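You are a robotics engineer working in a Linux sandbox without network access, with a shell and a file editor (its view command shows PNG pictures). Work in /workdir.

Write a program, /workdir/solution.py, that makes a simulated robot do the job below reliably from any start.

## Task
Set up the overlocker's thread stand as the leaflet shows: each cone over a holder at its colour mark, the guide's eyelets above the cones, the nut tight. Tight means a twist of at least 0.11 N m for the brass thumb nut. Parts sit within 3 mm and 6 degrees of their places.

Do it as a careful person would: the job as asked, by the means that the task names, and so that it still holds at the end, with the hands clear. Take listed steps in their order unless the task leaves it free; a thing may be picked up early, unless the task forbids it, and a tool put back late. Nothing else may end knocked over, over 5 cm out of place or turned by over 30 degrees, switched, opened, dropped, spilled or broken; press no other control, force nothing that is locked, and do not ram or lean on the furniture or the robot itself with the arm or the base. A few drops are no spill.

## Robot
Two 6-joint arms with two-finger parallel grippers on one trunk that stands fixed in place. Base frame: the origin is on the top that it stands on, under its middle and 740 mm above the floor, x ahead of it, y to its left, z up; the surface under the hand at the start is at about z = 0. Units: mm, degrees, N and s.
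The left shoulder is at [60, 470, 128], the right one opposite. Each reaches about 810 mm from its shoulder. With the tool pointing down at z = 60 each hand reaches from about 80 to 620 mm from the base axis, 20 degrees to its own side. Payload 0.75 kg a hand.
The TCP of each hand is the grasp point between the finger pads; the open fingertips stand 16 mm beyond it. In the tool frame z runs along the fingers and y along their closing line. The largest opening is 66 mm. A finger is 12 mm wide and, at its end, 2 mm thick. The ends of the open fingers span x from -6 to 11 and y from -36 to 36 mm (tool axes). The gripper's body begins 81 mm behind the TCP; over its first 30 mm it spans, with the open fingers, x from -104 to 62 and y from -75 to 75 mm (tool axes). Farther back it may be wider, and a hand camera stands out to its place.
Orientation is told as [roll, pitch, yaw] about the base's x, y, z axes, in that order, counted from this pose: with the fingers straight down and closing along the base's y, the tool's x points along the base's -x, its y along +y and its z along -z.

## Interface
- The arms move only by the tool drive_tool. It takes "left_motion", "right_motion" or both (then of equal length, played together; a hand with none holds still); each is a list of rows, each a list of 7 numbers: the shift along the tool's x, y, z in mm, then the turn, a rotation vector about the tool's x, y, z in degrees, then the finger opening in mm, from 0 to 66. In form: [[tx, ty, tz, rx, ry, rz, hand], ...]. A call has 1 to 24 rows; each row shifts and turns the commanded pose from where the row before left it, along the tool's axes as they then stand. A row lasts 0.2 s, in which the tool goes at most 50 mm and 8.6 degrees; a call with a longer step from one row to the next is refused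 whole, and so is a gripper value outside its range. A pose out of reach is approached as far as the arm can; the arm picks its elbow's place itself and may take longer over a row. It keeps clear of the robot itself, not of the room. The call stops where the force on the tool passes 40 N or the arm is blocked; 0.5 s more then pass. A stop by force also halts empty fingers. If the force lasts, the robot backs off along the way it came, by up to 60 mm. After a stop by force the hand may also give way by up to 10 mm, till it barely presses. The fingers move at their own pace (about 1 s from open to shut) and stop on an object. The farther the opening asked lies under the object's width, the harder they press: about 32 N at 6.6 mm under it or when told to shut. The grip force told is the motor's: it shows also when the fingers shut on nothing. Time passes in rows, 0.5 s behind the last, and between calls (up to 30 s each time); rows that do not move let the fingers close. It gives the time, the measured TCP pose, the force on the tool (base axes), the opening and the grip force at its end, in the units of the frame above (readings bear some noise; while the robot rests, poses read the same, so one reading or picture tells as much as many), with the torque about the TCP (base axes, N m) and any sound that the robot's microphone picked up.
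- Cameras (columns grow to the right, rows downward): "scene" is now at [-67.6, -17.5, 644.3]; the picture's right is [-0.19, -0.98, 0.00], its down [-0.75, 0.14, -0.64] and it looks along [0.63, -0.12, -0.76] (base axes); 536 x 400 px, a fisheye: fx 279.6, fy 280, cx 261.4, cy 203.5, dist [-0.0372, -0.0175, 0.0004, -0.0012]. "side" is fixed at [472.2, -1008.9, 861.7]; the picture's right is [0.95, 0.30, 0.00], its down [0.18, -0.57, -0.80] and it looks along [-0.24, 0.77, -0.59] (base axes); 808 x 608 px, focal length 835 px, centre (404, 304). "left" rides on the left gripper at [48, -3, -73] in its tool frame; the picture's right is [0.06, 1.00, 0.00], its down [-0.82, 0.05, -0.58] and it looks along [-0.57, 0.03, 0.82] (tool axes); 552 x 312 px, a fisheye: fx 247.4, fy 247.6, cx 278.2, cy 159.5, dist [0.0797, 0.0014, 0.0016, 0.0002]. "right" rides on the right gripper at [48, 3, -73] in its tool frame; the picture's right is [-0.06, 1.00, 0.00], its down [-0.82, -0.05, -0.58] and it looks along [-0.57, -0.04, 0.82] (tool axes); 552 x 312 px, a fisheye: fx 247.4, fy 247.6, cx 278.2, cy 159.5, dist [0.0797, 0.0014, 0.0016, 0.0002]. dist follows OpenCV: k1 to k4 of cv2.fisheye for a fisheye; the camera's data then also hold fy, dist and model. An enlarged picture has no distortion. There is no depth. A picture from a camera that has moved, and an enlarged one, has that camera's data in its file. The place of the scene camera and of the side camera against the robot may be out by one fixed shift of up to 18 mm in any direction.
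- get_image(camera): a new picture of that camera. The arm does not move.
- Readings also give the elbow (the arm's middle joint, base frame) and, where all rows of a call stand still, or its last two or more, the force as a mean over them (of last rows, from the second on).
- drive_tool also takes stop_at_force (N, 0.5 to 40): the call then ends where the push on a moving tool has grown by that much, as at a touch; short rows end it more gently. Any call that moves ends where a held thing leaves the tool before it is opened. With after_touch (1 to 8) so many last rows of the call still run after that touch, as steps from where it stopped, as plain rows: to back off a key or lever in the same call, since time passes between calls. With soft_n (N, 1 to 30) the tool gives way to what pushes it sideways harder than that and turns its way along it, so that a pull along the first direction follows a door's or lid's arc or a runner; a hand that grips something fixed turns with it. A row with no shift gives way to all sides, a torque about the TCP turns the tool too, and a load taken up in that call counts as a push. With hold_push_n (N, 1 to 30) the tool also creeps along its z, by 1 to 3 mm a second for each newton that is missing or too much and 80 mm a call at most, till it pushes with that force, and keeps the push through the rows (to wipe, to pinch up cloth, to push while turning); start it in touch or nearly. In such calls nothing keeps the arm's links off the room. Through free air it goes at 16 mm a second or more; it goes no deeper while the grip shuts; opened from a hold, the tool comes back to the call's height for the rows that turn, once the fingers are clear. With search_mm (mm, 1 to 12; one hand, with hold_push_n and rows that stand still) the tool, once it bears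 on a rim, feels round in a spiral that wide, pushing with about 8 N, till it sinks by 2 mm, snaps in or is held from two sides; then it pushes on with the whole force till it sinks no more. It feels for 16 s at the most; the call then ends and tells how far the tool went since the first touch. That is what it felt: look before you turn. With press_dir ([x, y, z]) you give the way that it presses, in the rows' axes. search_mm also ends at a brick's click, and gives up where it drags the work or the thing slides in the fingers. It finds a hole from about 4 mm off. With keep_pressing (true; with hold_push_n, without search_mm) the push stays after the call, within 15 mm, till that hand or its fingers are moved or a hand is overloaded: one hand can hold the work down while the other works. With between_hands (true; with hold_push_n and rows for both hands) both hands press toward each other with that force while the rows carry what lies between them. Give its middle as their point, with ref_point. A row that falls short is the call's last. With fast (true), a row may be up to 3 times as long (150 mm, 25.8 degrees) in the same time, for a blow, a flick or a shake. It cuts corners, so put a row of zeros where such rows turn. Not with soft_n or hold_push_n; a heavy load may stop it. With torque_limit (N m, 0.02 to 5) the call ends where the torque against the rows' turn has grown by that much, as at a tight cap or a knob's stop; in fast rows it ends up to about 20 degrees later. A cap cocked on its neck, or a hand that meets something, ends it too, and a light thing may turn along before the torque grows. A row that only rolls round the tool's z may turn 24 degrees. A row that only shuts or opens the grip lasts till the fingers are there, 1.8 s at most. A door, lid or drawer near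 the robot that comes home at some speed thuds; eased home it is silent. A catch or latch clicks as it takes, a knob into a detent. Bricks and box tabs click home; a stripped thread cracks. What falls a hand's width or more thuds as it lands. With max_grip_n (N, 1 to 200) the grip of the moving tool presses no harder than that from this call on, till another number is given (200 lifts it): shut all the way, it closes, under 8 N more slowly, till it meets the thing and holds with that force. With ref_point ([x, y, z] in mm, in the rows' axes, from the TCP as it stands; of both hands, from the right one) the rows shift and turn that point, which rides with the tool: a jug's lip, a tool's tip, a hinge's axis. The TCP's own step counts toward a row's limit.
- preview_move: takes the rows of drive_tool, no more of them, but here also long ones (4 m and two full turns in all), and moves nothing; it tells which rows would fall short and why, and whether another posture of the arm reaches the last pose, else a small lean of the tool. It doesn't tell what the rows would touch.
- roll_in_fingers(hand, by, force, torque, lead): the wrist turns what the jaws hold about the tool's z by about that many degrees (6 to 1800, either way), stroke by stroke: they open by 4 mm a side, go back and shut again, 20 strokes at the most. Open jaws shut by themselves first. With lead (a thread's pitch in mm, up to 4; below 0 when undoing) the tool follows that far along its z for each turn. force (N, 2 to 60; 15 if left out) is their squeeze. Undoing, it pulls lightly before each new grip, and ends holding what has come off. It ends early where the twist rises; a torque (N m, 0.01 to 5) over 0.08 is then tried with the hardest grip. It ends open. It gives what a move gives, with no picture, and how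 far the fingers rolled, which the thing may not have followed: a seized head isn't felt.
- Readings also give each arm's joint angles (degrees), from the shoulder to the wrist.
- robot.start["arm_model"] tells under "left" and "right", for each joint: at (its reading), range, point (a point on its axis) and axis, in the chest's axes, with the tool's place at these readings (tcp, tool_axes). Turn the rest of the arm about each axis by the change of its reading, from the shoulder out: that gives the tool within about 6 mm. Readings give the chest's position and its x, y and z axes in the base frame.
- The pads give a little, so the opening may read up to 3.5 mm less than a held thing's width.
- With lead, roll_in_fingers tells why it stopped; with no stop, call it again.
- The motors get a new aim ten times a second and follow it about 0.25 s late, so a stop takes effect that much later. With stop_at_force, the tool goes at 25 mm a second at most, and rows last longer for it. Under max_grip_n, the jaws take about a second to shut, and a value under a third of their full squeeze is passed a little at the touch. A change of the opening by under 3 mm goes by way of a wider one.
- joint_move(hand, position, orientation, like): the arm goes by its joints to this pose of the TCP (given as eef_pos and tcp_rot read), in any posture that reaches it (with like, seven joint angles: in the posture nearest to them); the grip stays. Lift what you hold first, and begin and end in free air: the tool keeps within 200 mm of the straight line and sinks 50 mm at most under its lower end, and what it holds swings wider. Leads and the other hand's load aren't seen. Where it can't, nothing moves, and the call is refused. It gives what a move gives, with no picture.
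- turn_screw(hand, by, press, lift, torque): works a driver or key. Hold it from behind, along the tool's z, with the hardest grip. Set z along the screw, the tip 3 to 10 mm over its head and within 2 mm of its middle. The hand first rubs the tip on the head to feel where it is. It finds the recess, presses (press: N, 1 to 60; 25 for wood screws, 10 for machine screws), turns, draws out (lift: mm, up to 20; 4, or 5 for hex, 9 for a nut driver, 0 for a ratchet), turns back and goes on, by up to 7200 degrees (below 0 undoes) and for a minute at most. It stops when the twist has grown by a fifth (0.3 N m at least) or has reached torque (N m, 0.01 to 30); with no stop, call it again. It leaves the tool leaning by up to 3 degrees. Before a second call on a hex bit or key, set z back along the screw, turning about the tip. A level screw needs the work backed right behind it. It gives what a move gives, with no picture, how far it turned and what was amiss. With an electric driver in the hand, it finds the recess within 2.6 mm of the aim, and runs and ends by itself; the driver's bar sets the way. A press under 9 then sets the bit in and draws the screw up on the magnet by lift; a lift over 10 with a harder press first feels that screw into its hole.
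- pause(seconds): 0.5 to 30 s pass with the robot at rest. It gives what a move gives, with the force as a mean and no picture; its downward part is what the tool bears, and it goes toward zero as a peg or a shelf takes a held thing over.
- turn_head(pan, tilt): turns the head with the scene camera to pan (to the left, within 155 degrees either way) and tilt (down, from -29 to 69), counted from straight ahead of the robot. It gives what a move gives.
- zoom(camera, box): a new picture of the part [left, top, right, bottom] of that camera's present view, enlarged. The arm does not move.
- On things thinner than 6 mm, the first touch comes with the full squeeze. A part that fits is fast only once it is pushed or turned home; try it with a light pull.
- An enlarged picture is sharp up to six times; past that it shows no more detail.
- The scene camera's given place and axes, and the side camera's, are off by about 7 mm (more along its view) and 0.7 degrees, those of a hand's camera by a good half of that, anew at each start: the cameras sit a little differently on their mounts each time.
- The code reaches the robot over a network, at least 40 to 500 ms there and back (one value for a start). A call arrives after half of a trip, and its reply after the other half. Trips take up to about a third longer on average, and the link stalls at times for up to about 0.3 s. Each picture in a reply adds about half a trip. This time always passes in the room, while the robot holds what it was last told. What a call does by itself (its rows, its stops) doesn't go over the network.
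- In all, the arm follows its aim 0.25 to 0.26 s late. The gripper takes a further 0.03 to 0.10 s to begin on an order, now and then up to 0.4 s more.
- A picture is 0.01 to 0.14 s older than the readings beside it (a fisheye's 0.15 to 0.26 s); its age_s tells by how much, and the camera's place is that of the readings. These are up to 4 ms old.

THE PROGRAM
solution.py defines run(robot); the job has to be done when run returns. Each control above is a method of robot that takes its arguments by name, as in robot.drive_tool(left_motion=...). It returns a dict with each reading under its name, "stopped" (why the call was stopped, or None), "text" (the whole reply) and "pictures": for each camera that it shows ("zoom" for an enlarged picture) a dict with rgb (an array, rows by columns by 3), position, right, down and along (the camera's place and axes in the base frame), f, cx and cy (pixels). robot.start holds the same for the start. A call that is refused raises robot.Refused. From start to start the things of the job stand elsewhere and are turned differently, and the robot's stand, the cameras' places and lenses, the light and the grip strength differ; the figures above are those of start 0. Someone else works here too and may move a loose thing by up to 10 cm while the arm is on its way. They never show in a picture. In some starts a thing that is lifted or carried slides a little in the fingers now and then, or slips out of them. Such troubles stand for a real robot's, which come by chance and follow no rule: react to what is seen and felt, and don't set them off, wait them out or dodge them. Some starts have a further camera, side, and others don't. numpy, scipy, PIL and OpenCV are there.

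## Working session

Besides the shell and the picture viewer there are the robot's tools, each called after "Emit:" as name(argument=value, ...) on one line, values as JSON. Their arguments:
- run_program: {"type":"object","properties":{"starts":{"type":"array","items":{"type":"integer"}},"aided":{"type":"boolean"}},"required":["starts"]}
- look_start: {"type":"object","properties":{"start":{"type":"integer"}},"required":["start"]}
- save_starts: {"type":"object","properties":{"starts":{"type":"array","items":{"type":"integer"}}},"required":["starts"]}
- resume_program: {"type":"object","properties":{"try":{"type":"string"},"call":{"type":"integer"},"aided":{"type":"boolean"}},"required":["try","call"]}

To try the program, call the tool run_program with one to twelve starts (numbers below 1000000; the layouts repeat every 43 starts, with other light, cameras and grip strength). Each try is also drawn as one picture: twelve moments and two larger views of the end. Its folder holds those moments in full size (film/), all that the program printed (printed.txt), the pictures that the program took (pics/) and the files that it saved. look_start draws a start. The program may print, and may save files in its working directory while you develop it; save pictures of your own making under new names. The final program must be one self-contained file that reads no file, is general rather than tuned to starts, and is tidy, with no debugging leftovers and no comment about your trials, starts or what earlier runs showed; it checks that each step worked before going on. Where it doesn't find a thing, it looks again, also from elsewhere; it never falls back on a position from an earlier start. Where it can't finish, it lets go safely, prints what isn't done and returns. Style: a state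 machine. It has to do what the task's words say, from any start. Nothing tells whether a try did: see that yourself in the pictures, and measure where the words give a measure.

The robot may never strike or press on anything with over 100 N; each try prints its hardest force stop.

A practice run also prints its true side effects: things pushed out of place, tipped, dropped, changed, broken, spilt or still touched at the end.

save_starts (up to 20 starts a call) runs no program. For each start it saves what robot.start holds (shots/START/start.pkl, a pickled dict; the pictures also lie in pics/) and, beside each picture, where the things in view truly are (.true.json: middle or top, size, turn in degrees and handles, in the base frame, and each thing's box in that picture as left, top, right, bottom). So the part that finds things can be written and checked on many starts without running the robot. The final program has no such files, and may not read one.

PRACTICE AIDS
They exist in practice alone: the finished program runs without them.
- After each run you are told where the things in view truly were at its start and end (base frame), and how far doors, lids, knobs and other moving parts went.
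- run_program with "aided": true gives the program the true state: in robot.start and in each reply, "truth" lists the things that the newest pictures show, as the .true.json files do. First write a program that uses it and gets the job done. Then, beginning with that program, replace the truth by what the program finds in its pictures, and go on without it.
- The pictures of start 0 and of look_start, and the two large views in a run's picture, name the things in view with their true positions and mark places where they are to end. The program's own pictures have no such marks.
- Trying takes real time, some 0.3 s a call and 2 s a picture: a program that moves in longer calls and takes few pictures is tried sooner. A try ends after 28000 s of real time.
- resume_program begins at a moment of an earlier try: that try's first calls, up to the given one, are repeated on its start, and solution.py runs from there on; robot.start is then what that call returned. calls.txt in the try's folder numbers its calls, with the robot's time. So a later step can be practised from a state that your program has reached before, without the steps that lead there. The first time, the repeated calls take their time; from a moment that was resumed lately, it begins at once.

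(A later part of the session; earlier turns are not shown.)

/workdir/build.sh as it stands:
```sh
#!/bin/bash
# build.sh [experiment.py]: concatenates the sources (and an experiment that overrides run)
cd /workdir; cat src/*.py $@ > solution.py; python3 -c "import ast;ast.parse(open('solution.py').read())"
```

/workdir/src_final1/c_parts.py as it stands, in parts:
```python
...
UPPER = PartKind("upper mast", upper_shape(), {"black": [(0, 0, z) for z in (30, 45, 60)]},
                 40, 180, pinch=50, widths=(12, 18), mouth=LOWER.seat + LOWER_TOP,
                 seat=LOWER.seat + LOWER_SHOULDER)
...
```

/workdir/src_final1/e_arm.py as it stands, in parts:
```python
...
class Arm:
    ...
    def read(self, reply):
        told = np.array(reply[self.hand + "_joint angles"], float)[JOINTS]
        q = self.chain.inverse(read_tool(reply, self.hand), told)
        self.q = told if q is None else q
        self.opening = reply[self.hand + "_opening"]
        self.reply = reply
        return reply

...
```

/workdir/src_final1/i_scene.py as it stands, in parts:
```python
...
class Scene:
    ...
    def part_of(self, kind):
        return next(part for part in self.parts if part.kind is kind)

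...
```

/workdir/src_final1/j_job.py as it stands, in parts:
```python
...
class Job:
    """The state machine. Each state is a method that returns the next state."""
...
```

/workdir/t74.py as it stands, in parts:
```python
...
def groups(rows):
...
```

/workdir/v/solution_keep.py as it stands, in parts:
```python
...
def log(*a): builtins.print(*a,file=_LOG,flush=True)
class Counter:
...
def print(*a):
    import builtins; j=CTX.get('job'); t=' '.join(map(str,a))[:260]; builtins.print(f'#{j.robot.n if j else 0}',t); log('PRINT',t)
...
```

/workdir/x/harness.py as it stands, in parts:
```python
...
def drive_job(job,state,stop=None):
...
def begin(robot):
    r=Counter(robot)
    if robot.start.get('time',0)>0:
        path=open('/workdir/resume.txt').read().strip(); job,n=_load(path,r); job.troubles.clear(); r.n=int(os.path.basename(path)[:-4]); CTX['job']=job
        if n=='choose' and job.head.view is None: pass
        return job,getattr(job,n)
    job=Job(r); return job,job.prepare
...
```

View /workdir/v/m41.png

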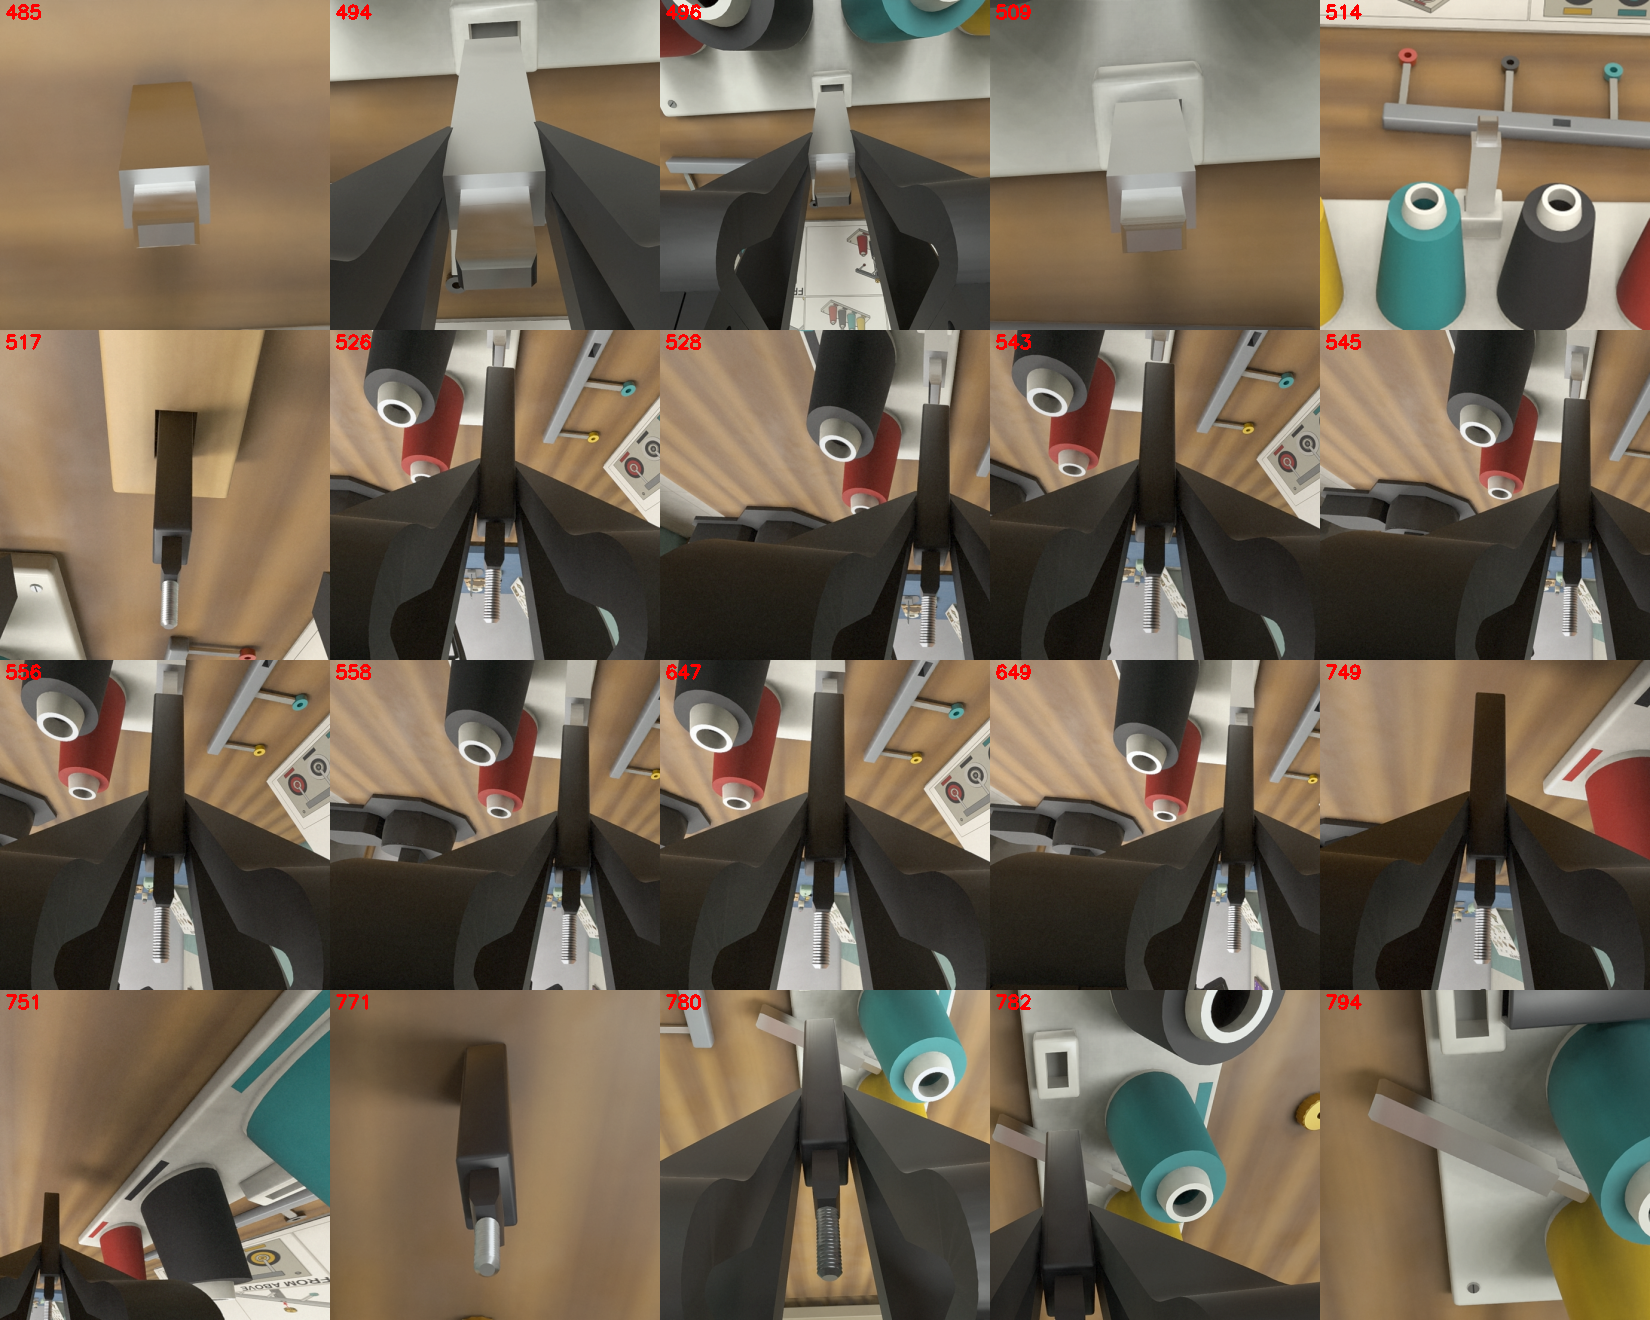

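```bash
cd /workdir && cat > t101.py <<'EOF'
import glob,re,collections,numpy as np
rows=[]
for f in sorted(glob.glob('runs/0[345]*_start*/log.txt')):
    cur=None; L=open(f).read().split('\n'); st=None; last=None; n=0
    for l in L:
        m=re.match(r'#(\d+) t\d+ r\d+ (\w+) ?(.*)',l)
        if m:
            if st=='insert' and cur and last is not None: rows.append((f.split('/')[1],*cur,m.group(2),last,n,m.group(1)))
            st=m.group(2); last=None; n=0
            if st=='fetch':
                k=re.match(r'(\w+) (\w+) lean (-?\d+) turn (-?\d+)',m.group(3)); cur=k.groups()
        elif l.startswith('   lower') and st=='insert':
            v=re.findall(r'\[([^\]]*)\]',l); last=(np.array(v[0].split(),float),np.array(v[1].split(),float)); n+=1
for kind,seat in (('LOWER',16),('UPPER',106),('GUIDE',176),('NUT',195)):
    R=[r for r in rows if r[1]==kind]
    print(kind,len(R),collections.Counter(r[5] for r in R))
    by=collections.defaultdict(list)
    for r in R:
        if r[5]=='release': by[r[2][0],int(r[3])].append(r[6][0][2]-seat)
    for k in sorted(by): print('   ',k,len(by[k]),np.round(np.percentile(by[k],[0,50,90,100]),1))
    for r in R:
        if r[5]!='release': print('   FAIL',r[0],r[2:6],r[6],r[7],r[8])
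EOF
python3 t101.py
```

```text
LOWER 115 Counter({'release': 111, 'carry': 4})
    ('l', 0) 24 [-1.1  0.2  0.8  1.9]
    ('l', 10) 35 [-1.   0.3  0.7  2.5]
    ('l', 20) 17 [0.  0.3 0.6 0.7]
    ('l', 30) 3 [0.2 0.9 1.  1. ]
    ('r', 0) 31 [-2.2  0.1  0.7  0.8]
    ('r', 10) 1 [0.2 0.2 0.2 0.2]
   FAIL 050_start176 ('right', '0', '0', 'carry') (array([ 5.66,  3.32, 30.01,  1.34, -1.17, -0.31]), array([-4.9, -8. , 17.8])) 2 513
   FAIL 050_start176 ('right', '0', '0', 'carry') (array([ 3.4 ,  2.48, 25.2 ,  0.7 , -0.7 ,  0.07]), array([-10.6, -11.6,  12.5])) 2 531
   FAIL 056_start200 ('left', '10', '270', 'carry') (array([ 0.26, -3.3 , 38.47,  0.04,  0.09, -0.09]), array([ 0.8, -1.6, -9. ])) 14 240
   FAIL 058_start260 ('right', '0', '0', 'carry') (array([ 1.01, -0.56, 43.6 ,  0.34, -0.57,  0.1 ]), array([10.5, 11.3, -2.9])) 14 524
UPPER 111 Counter({'release': 109, 'carry': 2})
    ('l', 0) 7 [-0.8 -0.5 -0.  -0. ]
    ('l', 10) 22 [-1.8 -0.7 -0.   0.1]
    ('l', 20) 39 [-2.4 -0.5  0.2  2.3]
    ('l', 30) 20 [-1.9 -0.4  0.8  2.3]
    ('l', 40) 11 [-0.9 -0.4  0.   1.1]
    ('l', 50) 7 [-0.9 -0.6 -0.2  0. ]
    ('r', 0) 2 [0.4 0.7 0.9 1. ]
    ('r', 10) 1 [-0.3 -0.3 -0.3 -0.3]
   FAIL 047_start143 ('left', '20', '270', 'carry') (array([  2.14,  -5.87, 112.1 ,  -1.03,   0.21,   0.46]), array([-14.1,  16.9,   0.6])) 2 444
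   FAIL 053_start185 ('left', '50', '270', 'carry') (array([ 1.7600e+00, -4.4200e+00,  1.2695e+02, -4.3000e-01, -2.8000e-01,
       -8.0000e-02]), array([ 13. , -19. ,  -0.9])) 14 587
GUIDE 107 Counter({'release': 105, 'carry': 2})
    ('l', 10) 1 [0. 0. 0. 0.]
    ('l', 20) 9 [-1.  -0.   0.6  0.7]
    ('l', 30) 6 [-0.5 -0.2  0.1  0.1]
    ('r', 0) 41 [-2.5 -0.5  0.2  1.2]
    ('r', 10) 17 [-0.9 -0.2  0.4  0.8]
    ('r', 20) 25 [-0.7 -0.1  0.4  2. ]
    ('r', 30) 6 [-0.2  0.4  0.9  1.1]
   FAIL 050_start156 ('right', '20', '90', 'carry') (array([ 1.1400e+00,  2.3300e+00,  1.7974e+02,  3.6000e-01,  1.0000e-01,
       -0.0000e+00]), array([-10.5, -15.5,   3.8])) 3 567
   FAIL 056_start191 ('right', '30', '90', 'carry') (array([ 9.4000e-01,  2.8300e+00,  1.8134e+02,  8.6000e-01, -3.3000e-01,
        1.5000e-01]), array([-6. , -8.7,  7. ])) 3 235
NUT 123 Counter({'release': 123})
    ('l', 0) 4 [-0.8 -0.3  0.4  0.4]
    ('l', 4) 2 [-0.3  0.2  0.6  0.7]
    ('l', 8) 21 [-5.9 -0.7 -0.2  0.2]
    ('l', 16) 29 [-5.1 -0.   0.5  1.2]
    ('l', 21) 8 [-2.  -0.4  0.4  0.6]
    ('r', 0) 22 [-2.8 -0.2  0.6  1.4]
    ('r', 4) 7 [-0.8 -0.   0.5  0.6]
    ('r', 8) 15 [-1.4 -0.4  0.   1.4]
    ('r', 12) 8 [-1.5 -0.1  0.5  1.5]
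    ('r', 16) 6 [-2.7 -1.2 -0.   0.2]
    ('r', 21) 1 [-0.6 -0.6 -0.6 -0.6]
```

```bash
cd /workdir && for p in 047_start143:444 050_start176:513 050_start156:567 056_start191:235 053_start185:587; do r=${p%:*}; n=${p#*:}; echo "== $r"; grep -E "^#$n t" -B16 -A22 runs/$r/log.txt | cut -c1-150 | head -42; done; cat x/short.py; cat > x/upto.py <<'EOF'


# ---- development: stop once the upper mast is seated
_choose=Job.choose
def choose(s):
    if s.scene.part_of(UPPER).seat: CTX['stop']=True; return s.finish
    return _choose(s)
Job.choose=choose
def run(robot):
    CTX.update(views=True,most=1,limit=1500)
    drive_job(*begin(robot))
EOF
./build.sh x/harness.py x/upto.py
```

```text
== 047_start143
   creep True calls 3 [ 3.86 -1.02  9.96] -> [ 0.31 -0.67  1.29]
   lower 1.3 [435.4 280.3  64.8] F [-6.1  3.   1.8] g 34.0
   move#426 l 1 [435. 281.  96.] err [-1.1  0.3 -3. ] slack 178 g 10.8
#426 t711 r754 carry
   move#427 l 3 [348.  17. 200.] err [-1.6  0.1  5.4] slack 46 g 10.8
#427 t718 r766 align
   find#429 sUPPER 0.77 n153 [-0.53 -1.02 -3.13  5.28 -0.26  4.08]
   stand True [ 0.57 -0.78  0.7   0.1  -0.04 -0.1 ]
#431 t722 r775 insert
   move#432 l 1 [349.  24. 202.] err [ 0.1 -0.3 -3.3] slack 61 g 10.8
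   move#433 l 1 [349.  24. 195.] err [ 0.6 -0.2 -2.2] slack 67 g 10.8
   creep True calls 7 [ 0.42 -0.07  4.81] -> [-0.18  0.36 -0.01]
   lower 8.0 [  0.54  -0.5  120.88   0.07  -0.12   0.2 ] F [-5.   5.4  2. ] g 10.8
   move#442 l 1 [349.  23. 170.] err [ 1.  -3.8 12.1] slack 71 g 10.8
   lower 16.0 [  2.14  -5.87 112.1   -1.03   0.21   0.46] F [-14.1  16.9   0.6] g 10.8
   move#444 l 1 [349.  24. 202.] err [-1.   1.2 -1.3] slack 61 g 10.8
#444 t745 r803 carry
   move#445 l 3 [349.  24. 202.] err [ 0.9 -0.6  0.5] slack 60 g 10.8
#445 t746 r805 align
   find#447 sUPPER 0.79 n157 [ 0.12 -0.27 -0.32  0.26 -0.19  0.29]
   stand True [-0.39  0.21 -0.58  0.01  0.16  0.15]
#449 t750 r815 insert
   move#450 l 1 [349.  24. 203.] err [-0.7  1.3 -0.8] slack 61 g 10.8
   move#451 l 1 [349.  25. 196.] err [ 0.8 -0.2 -0.1] slack 66 g 10.8
   creep False calls 12 [ 0.96 -0.09  6.87] -> [ 0.51 -0.39  3.67]
   lower 11.7 [ -0.33  -0.83 118.63   0.55  -0.09  -0.4 ] F [-7.1 10.3 -2.1] g 10.8
   move#465 l 1 [349.  24. 171.] err [ 0.4 -0.9  3.4] slack 73 g 10.8
   lower 13.4 [  0.92  -2.84 108.35  -0.55   0.15   0.31] F [-7.2  8.1  5.8] g 10.8
#466 t776 r845 release
   move#469 l 1 [351.  30. 189.] err [-0.8  0.  -2. ] slack 72 g 26.9
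   move#470 l 1 [353.  55. 237.] err [ 0.2  0.2 -1.7] slack 62 g 65.8
#470 t783 r851 check
   find#472 sUPPER 0.92 n232 [ 0.85 -0.5   0.32 -0.23 -0.12 -1.78]
   move#473 l 3 [295. 520. 250.] err [ 1.2 -1.9  2.8] slack 203 g 65.8
   HEAD#476 upper mast 0.87 n222 [ 1.45  0.26 -0.01  0.04  0.   -1.33]
#476 t791 r863 take_stock
#476 t791 r863 choose
#476 t791 r863 fetch GUIDE right lean 20 turn 90 from [461. -19.   0.] to [348.  17. 176.] 
   move#479 r 3 [462. -39.  72.] err [-0.5  1.4  1.4] slack 50 g 66.0
== 050_start176
   creep True calls 1 [-0.13  0.05  5.47] -> [-0.15  0.34  2.87]
   lower 2.9 [172.5  50.5  87.2] F [0.1 0.6 3.9] g 39.6
   move#500 r 1 [173.  50. 119.] err [ 1.   0.5 -4. ] slack 39 g 17.0
#500 t902 r1244 carry
   move#501 r 3 [ 359. -103.  136.] err [ 0.   0.8 -1.1] slack 87 g 17.0
#501 t910 r1255 align
   find#503 sLOWER 0.67 n186 [-3.39 -0.16 -2.08 -0.03  3.44  0.05]
   stand True [ 0.01 -0.27  0.01 -0.17 -0.06 -0.05]
#505 t914 r1263 insert
   move#506 r 1 [ 357. -103.  138.] err [ 0.   0.2 -2.7] slack 94 g 17.0
   move#507 r 1 [ 358. -103.  131.] err [-0.2 -0.4 -0.9] slack 99 g 17.0
   creep True calls 2 [0.   0.2  6.15] -> [-0.33  0.07  1.28]
   lower 9.3 [ 0.38 -0.39 33.95 -0.27  0.06 -0.01] F [-6.9 -6.7  4.9] g 17.0
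   move#511 r 1 [ 358. -103.  104.] err [ 3.3  1.1 12.1] slack 106 g 17.0
   lower 16.0 [ 5.66  3.32 30.01  1.34 -1.17 -0.31] F [-4.9 -8.  17.8] g 17.0
   move#513 r 1 [ 357. -103.  138.] err [ 0.6 -0.1 -0.3] slack 95 g 17.0
#513 t931 r1282 carry
   move#514 r 3 [ 357. -103.  138.] err [-0.2  0.7  0.4] slack 95 g 17.0
#514 t932 r1284 align
   find#516 sLOWER 0.73 n223 [-1.71 -0.53 -4.31 -0.54  0.42 -0.1 ]
   stand True [-0.12  0.14 -0.48  0.1   0.02 -0.04]
#518 t936 r1292 insert
   move#519 r 1 [ 359. -103.  143.] err [ 0.6 -0.8 -1.3] slack 95 g 17.0
   move#520 r 1 [ 359. -103.  136.] err [-0.2 -0.4  1.4] slack 100 g 17.0
   creep True calls 7 [0.61 0.38 8.49] -> [0.42 0.23 0.68]
   lower 8.7 [-0.86 -0.58 32.01 -0.51  0.29 -0.21] F [-8.  -6.6  0.5] g 17.0
   move#529 r 1 [ 358. -104.  109.] err [2.1 1.  7.5] slack 107 g 17.0
   lower 16.0 [ 3.4   2.48 25.2   0.7  -0.7   0.07] F [-10.6 -11.6  12.5] g 17.0
   move#531 r 1 [ 359. -103.  143.] err [-0.2 -1.  -0.5] slack 96 g 17.0
#531 t960 r1315 carry
   move#532 r 3 [ 359. -103.  143.] err [-1.4 -0.3  1.9] slack 95 g 17.0
#532 t962 r1316 align
   find#534 sLOWER 0.89 n268 [-1.5  -0.44 -8.82 -0.28  0.98 -0.44]
#534 t964 r1320 carry
   move#535 r 3 [ 358. -103.  151.] err [0.2 0.1 0.4] slack 93 g 17.0
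#535 t966 r1322 align
   find#537 sLOWER 0.88 n265 [ 0.19  0.38  0.6   0.13 -0.03  0.06]
   stand True [ 0.26 -0.38  0.56 -0.08 -0.02  0.  ]
#539 t970 r1329 insert
== 050_start156
   move#532 r 3 [330. -18. 240.] err [-0.6  1.  -2.9] slack 36 g 15.6
#532 t769 r1175 align
   find#534 sGUIDE 0.91 n237 [-0.04  0.07  0.01  0.04 -0.37  0.02]
   stand True [-0.75  0.42 -0.22  0.04  0.04  0.04]
   find#538 mateguide 0.92 n78 [ 0.44 -0.79  0.09  0.23  0.06 -0.2 ]
#538 t775 r1188 insert
   move#539 r 1 [353. -19. 240.] err [-0.9 -1.1 -1.7] slack 26 g 15.6
   move#540 r 1 [352. -20. 233.] err [-0.3 -0.9 -2.1] slack 34 g 15.6
   creep False calls 12 [-0.92 -1.73  4.91] -> [-1.37 -0.32  2.18]
   lower 10.2 [  1.1    1.46 194.14   0.05   0.1   -0.01] F [-5.3 -7.3 -2.7] g 15.6
   move#554 r 1 [352. -20. 217.] err [-1.3 -0.1 -3.1] slack 40 g 15.6
   creep True calls 9 [-1.88 -0.95  3.9 ] -> [-0.37 -0.78  3.64]
   lower 11.6 [  0.8    1.06 180.2   -0.36  -0.16  -0.08] F [-13.2 -19.4  -9.1] g 15.6
   move#565 r 1 [353. -18. 199.] err [-0.6  0.2  2. ] slack 45 g 15.6
   lower 12.0 [  1.14   2.33 179.74   0.36   0.1   -0.  ] F [-10.5 -15.5   3.8] g 15.6
   move#567 r 1 [353. -19. 240.] err [ 0.1  0.  -3.1] slack 26 g 15.6
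#567 t812 r1228 carry
   move#568 r 3 [331. -18. 240.] err [-0.   1.5 -2.8] slack 36 g 15.6
#568 t814 r1231 align
   find#570 sGUIDE 0.92 n239 [-0.02 -0.19 -3.83 -1.8  -0.37 -0.08]
   stand True [-0.37 -0.51 -0.78 -0.01  0.03  0.02]
   find#574 mateguide 0.86 n99 [ 0.24 -0.75  0.25  0.29  0.08 -0.1 ]
#574 t820 r1243 insert
   move#575 r 1 [353. -19. 244.] err [ 0.7  0.3 -2.4] slack 28 g 15.6
   move#576 r 1 [352. -20. 237.] err [ 0.3 -1.1 -0.5] slack 35 g 15.6
   creep True calls 3 [-0.44 -2.04  6.48] -> [ 0.19 -0.13  1.62]
   lower 9.6 [  1.19   0.86 195.35  -0.72   0.65   0.13] F [ 0.1 -1.   4.5] g 15.6
   move#581 r 1 [352. -20. 221.] err [1.1 0.3 0.6] slack 43 g 15.6
   creep True calls 11 [ 0.65 -0.22  7.55] -> [-0.61 -0.2   2.24]
   lower 10.2 [  1.     0.68 181.28  -0.13  -0.19   0.18] F [ -8.5 -11.6  -3.4] g 15.6
   move#594 r 1 [353. -19. 203.] err [0.  0.3 0.6] slack 47 g 15.6
   lower 10.6 [  1.23   1.27 175.59  -0.13  -0.     0.02] F [ 8.8 11.2 16.7] g 15.6
#595 t847 r1275 release
   move#598 r 1 [353. -26. 222.] err [-0.6 -0.6  2.1] slack 43 g 31.4
   move#599 r 1 [353. -40. 257.] err [-0.  -0.9  2.7] slack 34 g 66.0
#599 t852 r1280 check
   find#601 sGUIDE 0.81 n359 [ 0.68  0.9   0.79  0.03 -0.    0.13]
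   move#602 r 3 [ 295. -520.  250.] err [-2.7  2.9  2.8] slack 201 g 66.0
   HEAD#605 guide 0.97 n636 [-0.19  0.39  0.26  0.01 -0.02  0.12]
== 056_start191
   move#207 r 3 [329.  43. 238.] err [ 0.5 -0.5 -0.5] slack 31 g 15.7
#207 t318 r374 align
   find#209 sGUIDE 0.85 n245 [-0.06  0.36 -0.13 -0.09 -0.14 -0.03]
   stand True [0.31 0.57 0.05 0.04 0.04 0.01]
   find#213 mateguide 0.86 n52 [ 0.6  -0.24 -0.21  0.05 -0.11 -0.33]
#213 t323 r385 insert
   move#214 r 1 [351.  43. 239.] err [ 0.9 -0.8 -4.5] slack 22 g 15.7
   move#215 r 1 [350.  42. 231.] err [ 0.1  0.9 -1.5] slack 28 g 15.7
   creep False calls 12 [-0.51  0.02  5.48] -> [-0.72 -0.19  1.23]
   lower 9.2 [ -0.21   0.55 197.88  -1.68   0.29  -0.15] F [3.4 5.1 7.5] g 15.7
   move#229 r 1 [350.  42. 215.] err [0.  0.5 3.7] slack 36 g 15.7
   creep True calls 2 [-0.25  0.01 10.68] -> [-0.4  -0.11  3.31]
   lower 11.3 [ -0.29  -0.18 181.28  -0.7    0.28   0.19] F [-4.9 -5.2 -0.4] g 15.7
   move#233 r 1 [351.  43. 198.] err [0.6 1.6 3.5] slack 40 g 15.7
   lower 13.5 [  0.94   2.83 181.34   0.86  -0.33   0.15] F [-6.  -8.7  7. ] g 15.7
   move#235 r 1 [351.  43. 239.] err [ 0.1 -0.3  1.2] slack 21 g 15.7
#235 t353 r416 carry
   move#236 r 3 [329.  43. 239.] err [-1.6  1.3  0.8] slack 34 g 15.7
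#236 t356 r420 align
   find#238 sGUIDE 0.87 n247 [-0.1  -0.02 -4.98 -0.1   0.03 -0.09]
   stand True [-0.61 -0.47 -0.32 -0.04  0.05  0.03]
   find#242 mateguide 0.79 n82 [ 0.5  -0.28 -0.15  0.17 -0.08 -0.41]
#242 t361 r432 insert
   move#243 r 1 [351.  43. 244.] err [-1.2  0.8  0.2] slack 20 g 15.7
   move#244 r 1 [350.  42. 236.] err [ 1.3 -0.6  1.4] slack 26 g 15.7
   creep True calls 5 [ 0.97 -1.47  8.4 ] -> [-0.21 -0.03  4.04]
   lower 12.0 [  2.09   1.16 193.73  -1.1    0.38  -0.14] F [5.3 8.9 7.8] g 15.7
   move#251 r 1 [350.  42. 220.] err [ 1.3 -0.9 -0.7] slack 34 g 15.7
   creep True calls 8 [ 0.93 -1.67  6.21] -> [0.22 0.36 0.48]
   lower 8.5 [ -1.02   1.65 189.36   1.19   0.01   0.04] F [-11.4 -16.7  -0.8] g 15.7
   stir 2.5 [  0.22   2.39 189.41   0.86   0.08  -0.16] F [1.8 0.8 8.5]
   stir 4 [ -2.37   3.57 189.19   1.05   0.35   0.08] F [ 6.9 10.  12.2]
   lower -4.0 [ -3.84   0.74 194.06   1.18   0.1    0.23] F [17.8 27.1  8.3] g 15.7
   move#264 r 1 [350.  43. 220.] err [-0.6 -1.  -2. ] slack 33 g 15.7
   creep True calls 1 [-1.17 -1.75  4.94] -> [ 0.22 -0.1   3.03]
   lower 11.0 [  1.77   4.84 189.88   0.87  -0.43  -0.35] F [-14.7 -21.9  -5.9] g 15.7
   stir 2.5 [  3.21   5.86 189.82   1.17  -0.42  -0.47] F [ 6.9  8.9 12.1]
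   stir 4 [  0.71   6.03 189.86   0.87  -0.52  -0.2 ] F [-1.4 -1.3  6.7]
   lower -4.0 [  0.24   3.6  198.9    1.3   -1.02  -0.19] F [ 7.3 12.9 -1.4] g 15.7
== 053_start185
   stir 2.5 [ -2.93  -1.96 125.63   0.38   0.85   0.2 ] F [ 7.2 -9.9  9.5]
   stir 4 [ -3.02  -0.1  125.41   0.58   1.34   0.18] F [ 2.9 -2.2  7.3]
   lower -4.0 [ -2.39  -0.02 127.     0.58   1.21   0.36] F [ 6.3 -6.2 -5.2] g 10.9
   move#567 l 1 [ 349. -143.  192.] err [ 0.9 -1.3  2.5] slack 33 g 10.9
   creep True calls 3 [ 0.78 -1.47  9.54] -> [ 0.29 -0.3   1.2 ]
   lower 9.2 [ -1.41  -1.96 125.41   0.39   0.75   0.07] F [-8.4 12.6  2.6] g 10.9
   stir 2.5 [  0.18  -2.98 125.42   0.08   0.91   0.41] F [  7.7 -10.6   9.6]
   stir 4 [ -0.55  -1.12 125.18   0.5    1.    -0.03] F [-10.2  15.8   1.3]
   lower -4.0 [  0.48  -1.88 128.56   0.31   0.69   0.09] F [  9.1 -12.6  -3. ] g 10.9
   move#575 l 1 [ 351. -143.  192.] err [-0.4 -1.8  4.5] slack 34 g 10.9
   creep True calls 7 [-0.01 -2.41 11.57] -> [-0.03 -0.38  2.25]
   lower 10.2 [  0.34  -4.35 125.47  -0.63  -0.08  -0.37] F [-5.   5.8  4.5] g 10.9
   stir 2.5 [  1.26  -5.09 125.49  -0.64   0.1    0.33] F [-11.8  17.   -0.7]
   stir 4 [  0.64  -4.04 125.44  -0.22   0.12  -0.12] F [ 1.4 -1.1  6.6]
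   lower -4.0 [  1.76  -4.42 126.95  -0.43  -0.28  -0.08] F [ 13.  -19.   -0.9] g 10.9
   move#587 l 1 [ 351. -142.  199.] err [-0.3  0.6 -0.2] slack 32 g 10.9
#587 t1025 r1296 carry
   move#588 l 3 [ 351. -142.  199.] err [-0.1  0.8  0.7] slack 31 g 10.9
#588 t1026 r1298 align
   find#590 sUPPER 0.92 n166 [ 0.32  1.16  0.09  1.94 -0.27 -0.48]
   stand True [-0.28  0.24  0.39  0.01  0.06  0.02]
#592 t1031 r1307 insert
   move#593 l 1 [ 351. -141.  199.] err [ 1.8 -0.2  2.3] slack 37 g 10.9
   move#594 l 1 [ 350. -141.  192.] err [ 1.  -0.8  2.2] slack 42 g 10.9
   creep True calls 2 [ 1.23 -1.05  9.21] -> [-0.32  0.14  0.9 ]
   lower 8.9 [ -0.17  -0.29 117.05   0.4    0.56  -0.02] F [-12.5  16.5  -1.7] g 10.9
   move#598 l 1 [ 351. -141.  167.] err [ 0.1 -0.3  3.9] slack 47 g 10.9
   lower 13.9 [  0.25  -1.66 106.01  -0.08   0.23   0.38] F [-11.5  18.    2.6] g 10.9
#599 t1045 r1324 release
   move#602 l 1 [ 352. -127.  180.] err [-1.9 -0.8  1.9] slack 56 g 26.9
   move#603 l 1 [350. -95. 206.] err [-1.5  0.4  2.7] slack 73 g 65.8
#603 t1052 r1331 check
   find#605 sUPPER 0.84 n208 [ 0.21 -7.06 -1.32  0.06 -0.04 -3.42]
   move#607 l 3 [295. 520. 250.] err [-0.4 -1.1  0.5] slack 206 g 65.8
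   HEAD#610 upper mast 0.85 n299 [ 0.82 -0.61  0.04  0.1  -0.02 -1.63]
#610 t1062 r1345 take_stock
#610 t1062 r1345 choose
#610 t1062 r1345 fetch GUIDE right lean 0 turn 90 from [ 485. -176.    0.] to [ 351. -148.  176.] 
   move#612 r 3 [ 485. -173.   74.] err [ 0.6 -0.3  0.7] slack 63 g 66.0

_begin=begin
def run(robot):
    CTX['views']=True
    job,state=_begin(robot); _chk=Job.check
    def check(s):
        r=_chk(s); CTX['stop']=True; return r
    check.__name__='check'; Job.check=check
    drive_job(job,state)
```

Emit:
run_program(starts=[41])

```text
start 41: the program ran to its end; ended at 808 s after 495 calls; force stops 0; side effects: none; picture: runs/060_start41/film.png
truly, at the start (base frame, mm): white cone holder middle [131.0, 78.0, 20.0], turned 120.0 degrees; white cone holder middle [276.0, 215.0, 20.0], turned -51.0 degrees; white cone holder middle [364.0, 160.0, 20.0], turned -24.0 degrees; white cone holder middle [349.0, 342.0, 20.0], turned 132.0 degrees; yellow thread cone middle [438.0, -424.0, 55.0], turned -161.0 degrees; teal thread cone middle [117.0, -273.0, 55.0], turned 141.0 degrees; black thread cone middle [220.0, -504.0, 55.0], turned 135.0 degrees; red thread cone middle [274.0, -303.0, 55.0], turned -83.0 degrees; silver lower mast middle [440.0, 285.0, 59.0], turned -90.0 degrees; black upper mast middle [440.0, 215.0, 53.0], turned -90.0 degrees; grey thread guide middle [474.0, -117.0, 7.0], turned 85.0 degrees; brass thumb nut middle [439.0, 127.0, 6.0], turned -169.0 degrees; leaflet middle [642.0, -99.0, 133.0], turned -91.0 degrees
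truly, at the end (base frame, mm): white cone holder middle [295.0, -167.0, 36.0], turned 91.0 degrees; white cone holder middle [295.0, -11.0, 36.0], turned -64.0 degrees; white cone holder middle [296.0, -89.0, 36.0], turned -28.0 degrees; white cone holder middle [296.0, 67.0, 36.0], turned 66.0 degrees; yellow thread cone middle [295.0, 68.0, 71.0], turned -100.0 degrees; teal thread cone middle [295.0, -10.0, 71.0], turned 131.0 degrees; black thread cone middle [294.0, -90.0, 71.0], turned -157.0 degrees; red thread cone middle [295.0, -168.0, 71.0], turned -69.0 degrees; silver lower mast middle [355.0, -50.0, 71.0], turned -87.0 degrees; black upper mast middle [355.0, -50.0, 155.0], turned -87.0 degrees; grey thread guide middle [474.0, -117.0, 7.0], turned 85.0 degrees; brass thumb nut middle [166.0, -4.0, 6.0], turned 156.0 degrees
#495 end t807 calls 495 seated 10 troubles {}
```

```bash
cd /workdir && ./build.sh && cat > t100.py <<'EOF'
import cv2,numpy as np
ims=[]
for n in (528,545,558,649):
    im=cv2.imread(f'runs/059_start41/pics/{n:03d}_zoom.png'); h,w=im.shape[:2]; print(im.shape)
    im=cv2.resize(im[:int(h*.42),int(w*.58):],(420,420),interpolation=cv2.INTER_CUBIC)
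    cv2.putText(im,str(n),(5,18),0,.6,(0,0,255),2); ims.append(im)
for n in (526,543,556,647):
    im=cv2.imread(f'runs/059_start41/pics/{n:03d}_zoom.png'); h,w=im.shape[:2]
    im=cv2.resize(im[:int(h*.3),int(w*.35):int(w*.65)],(420,420),interpolation=cv2.INTER_CUBIC)
    cv2.putText(im,str(n),(5,18),0,.6,(0,0,255),2); ims.append(im)
cv2.imwrite('v/m41.png',np.vstack([np.hstack(ims[i:i+4]) for i in (0,4)]))
EOF
python3 t100.py; sed -n 480,530p runs/059_start41/calls.txt | tr '\n' ';'; echo; grep -A32 "fetch UPPER" runs/060_start41/log.txt | cut -c1-170
```

```text
(552, 552, 3)
(552, 552, 3)
(552, 552, 3)
(552, 552, 3)
480 780.2 s zoom;481 781.6 s pause;482 782.1 s zoom;483 783.5 s pause;484 786.8 s drive_tool;485 788.7 s drive_tool;486 789.8 s drive_tool;487 791.0 s drive_tool;488 792.2 s drive_tool;489 793.4 s drive_tool;490 795.3 s drive_tool;491 798.0 s drive_tool;492 799.8 s drive_tool;493 802.1 s drive_tool;494 804.3 s drive_tool;495 805.8 s drive_tool;496 806.1 s zoom;497 807.5 s pause;498 808.1 s zoom;499 809.5 s pause;500 812.9 s drive_tool;501 814.7 s drive_tool;502 815.8 s drive_tool;503 816.9 s drive_tool;504 818.9 s drive_tool;505 820.6 s drive_tool;506 823.2 s drive_tool;507 825.1 s drive_tool;508 826.7 s drive_tool;509 827.0 s zoom;510 828.3 s pause;511 828.9 s zoom;512 830.2 s pause;513 832.9 s drive_tool;514 834.7 s drive_tool;515 835.8 s drive_tool;516 837.0 s drive_tool;517 838.1 s drive_tool;518 839.3 s drive_tool;519 840.4 s drive_tool;520 841.5 s drive_tool;521 842.7 s drive_tool;522 844.7 s drive_tool;523 847.4 s drive_tool;524 850.2 s drive_tool;525 851.5 s drive_tool;526 853.3 s drive_tool;527 854.4 s drive_tool;528 855.6 s drive_tool;529 856.7 s drive_tool;530 857.9 s drive_tool;
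#462 t750 r800 fetch UPPER left lean 30 turn 270 from [443. 218.   4.] to [359. -47. 106.] 
   move#464 l 3 [444. 256. 127.] err [ 0.4 -0.6  0.9] slack 174 g 65.9
   find#466 sUPPER 0.88 n188 [ 1.94 -1.49  0.19 -0.11  0.32 -0.84]
   move#467 l 2 [446. 218.  72.] err [ 0.1  0.5 -0.1] slack 181 g 34.0
   creep True calls 2 [ 1.32 -0.06  7.9 ] -> [ 0.53 -0.09  3.21]
   lower 3.2 [444.9 218.7  63.3] F [-7.5  3.4  1.6] g 34.0
   move#472 l 1 [445. 218.  95.] err [-1.3 -0.2 -2.5] slack 173 g 10.8
#472 t769 r819 carry
   move#473 l 3 [359. -44. 199.] err [-0.8 -1.3  2.6] slack 40 g 10.8
#473 t775 r829 align
   find#475 sUPPER 0.80 n168 [-0.02  1.17 -0.68  3.76  0.   -3.26]
   stand True [-0.07 -0.79  0.38 -0.02  0.24  0.03]
#477 t779 r839 insert
   move#478 l 1 [359. -41. 199.] err [ 0.2  0.  -3.1] slack 58 g 10.8
   move#479 l 1 [358. -41. 192.] err [ 0.8  0.6 -1.5] slack 63 g 10.8
   creep True calls 3 [0.62 0.96 5.48] -> [0.38 0.27 0.57]
   lower 8.6 [ -1.17   0.5  116.3    0.81   0.49   0.18] F [-9.1 11.9 -3.1] g 10.8
   move#484 l 1 [358. -41. 167.] err [-0.4 -0.2  1.8] slack 71 g 10.8
   lower 11.8 [ -0.44   0.11 104.65   0.07  -0.07  -0.18] F [-2.6  3.8  7. ] g 10.8
#485 t793 r857 release
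   move#488 l 1 [357. -30. 181.] err [ 0.3 -0.3  0.2] slack 73 g 26.7
   move#489 l 1 [356.  -1. 225.] err [-0.5  1.2 -0.2] slack 75 g 65.9
#489 t799 r862 check
   find#491 sUPPER 0.92 n246 [ 0.35  0.28  0.69  0.1  -0.08  3.2 ]
   move#492 l 3 [295. 520. 250.] err [-1.1 -1.4 -0.2] slack 211 g 65.9
   HEAD#495 upper mast 0.91 n231 [ 1.2  -0.37 -0.    0.1  -0.02  3.48]
#495 t807 r870 take_stock
#495 t807 r870 choose
#495 t807 r870 finish
PRINT end t807 calls 495 seated 10 troubles {}
```

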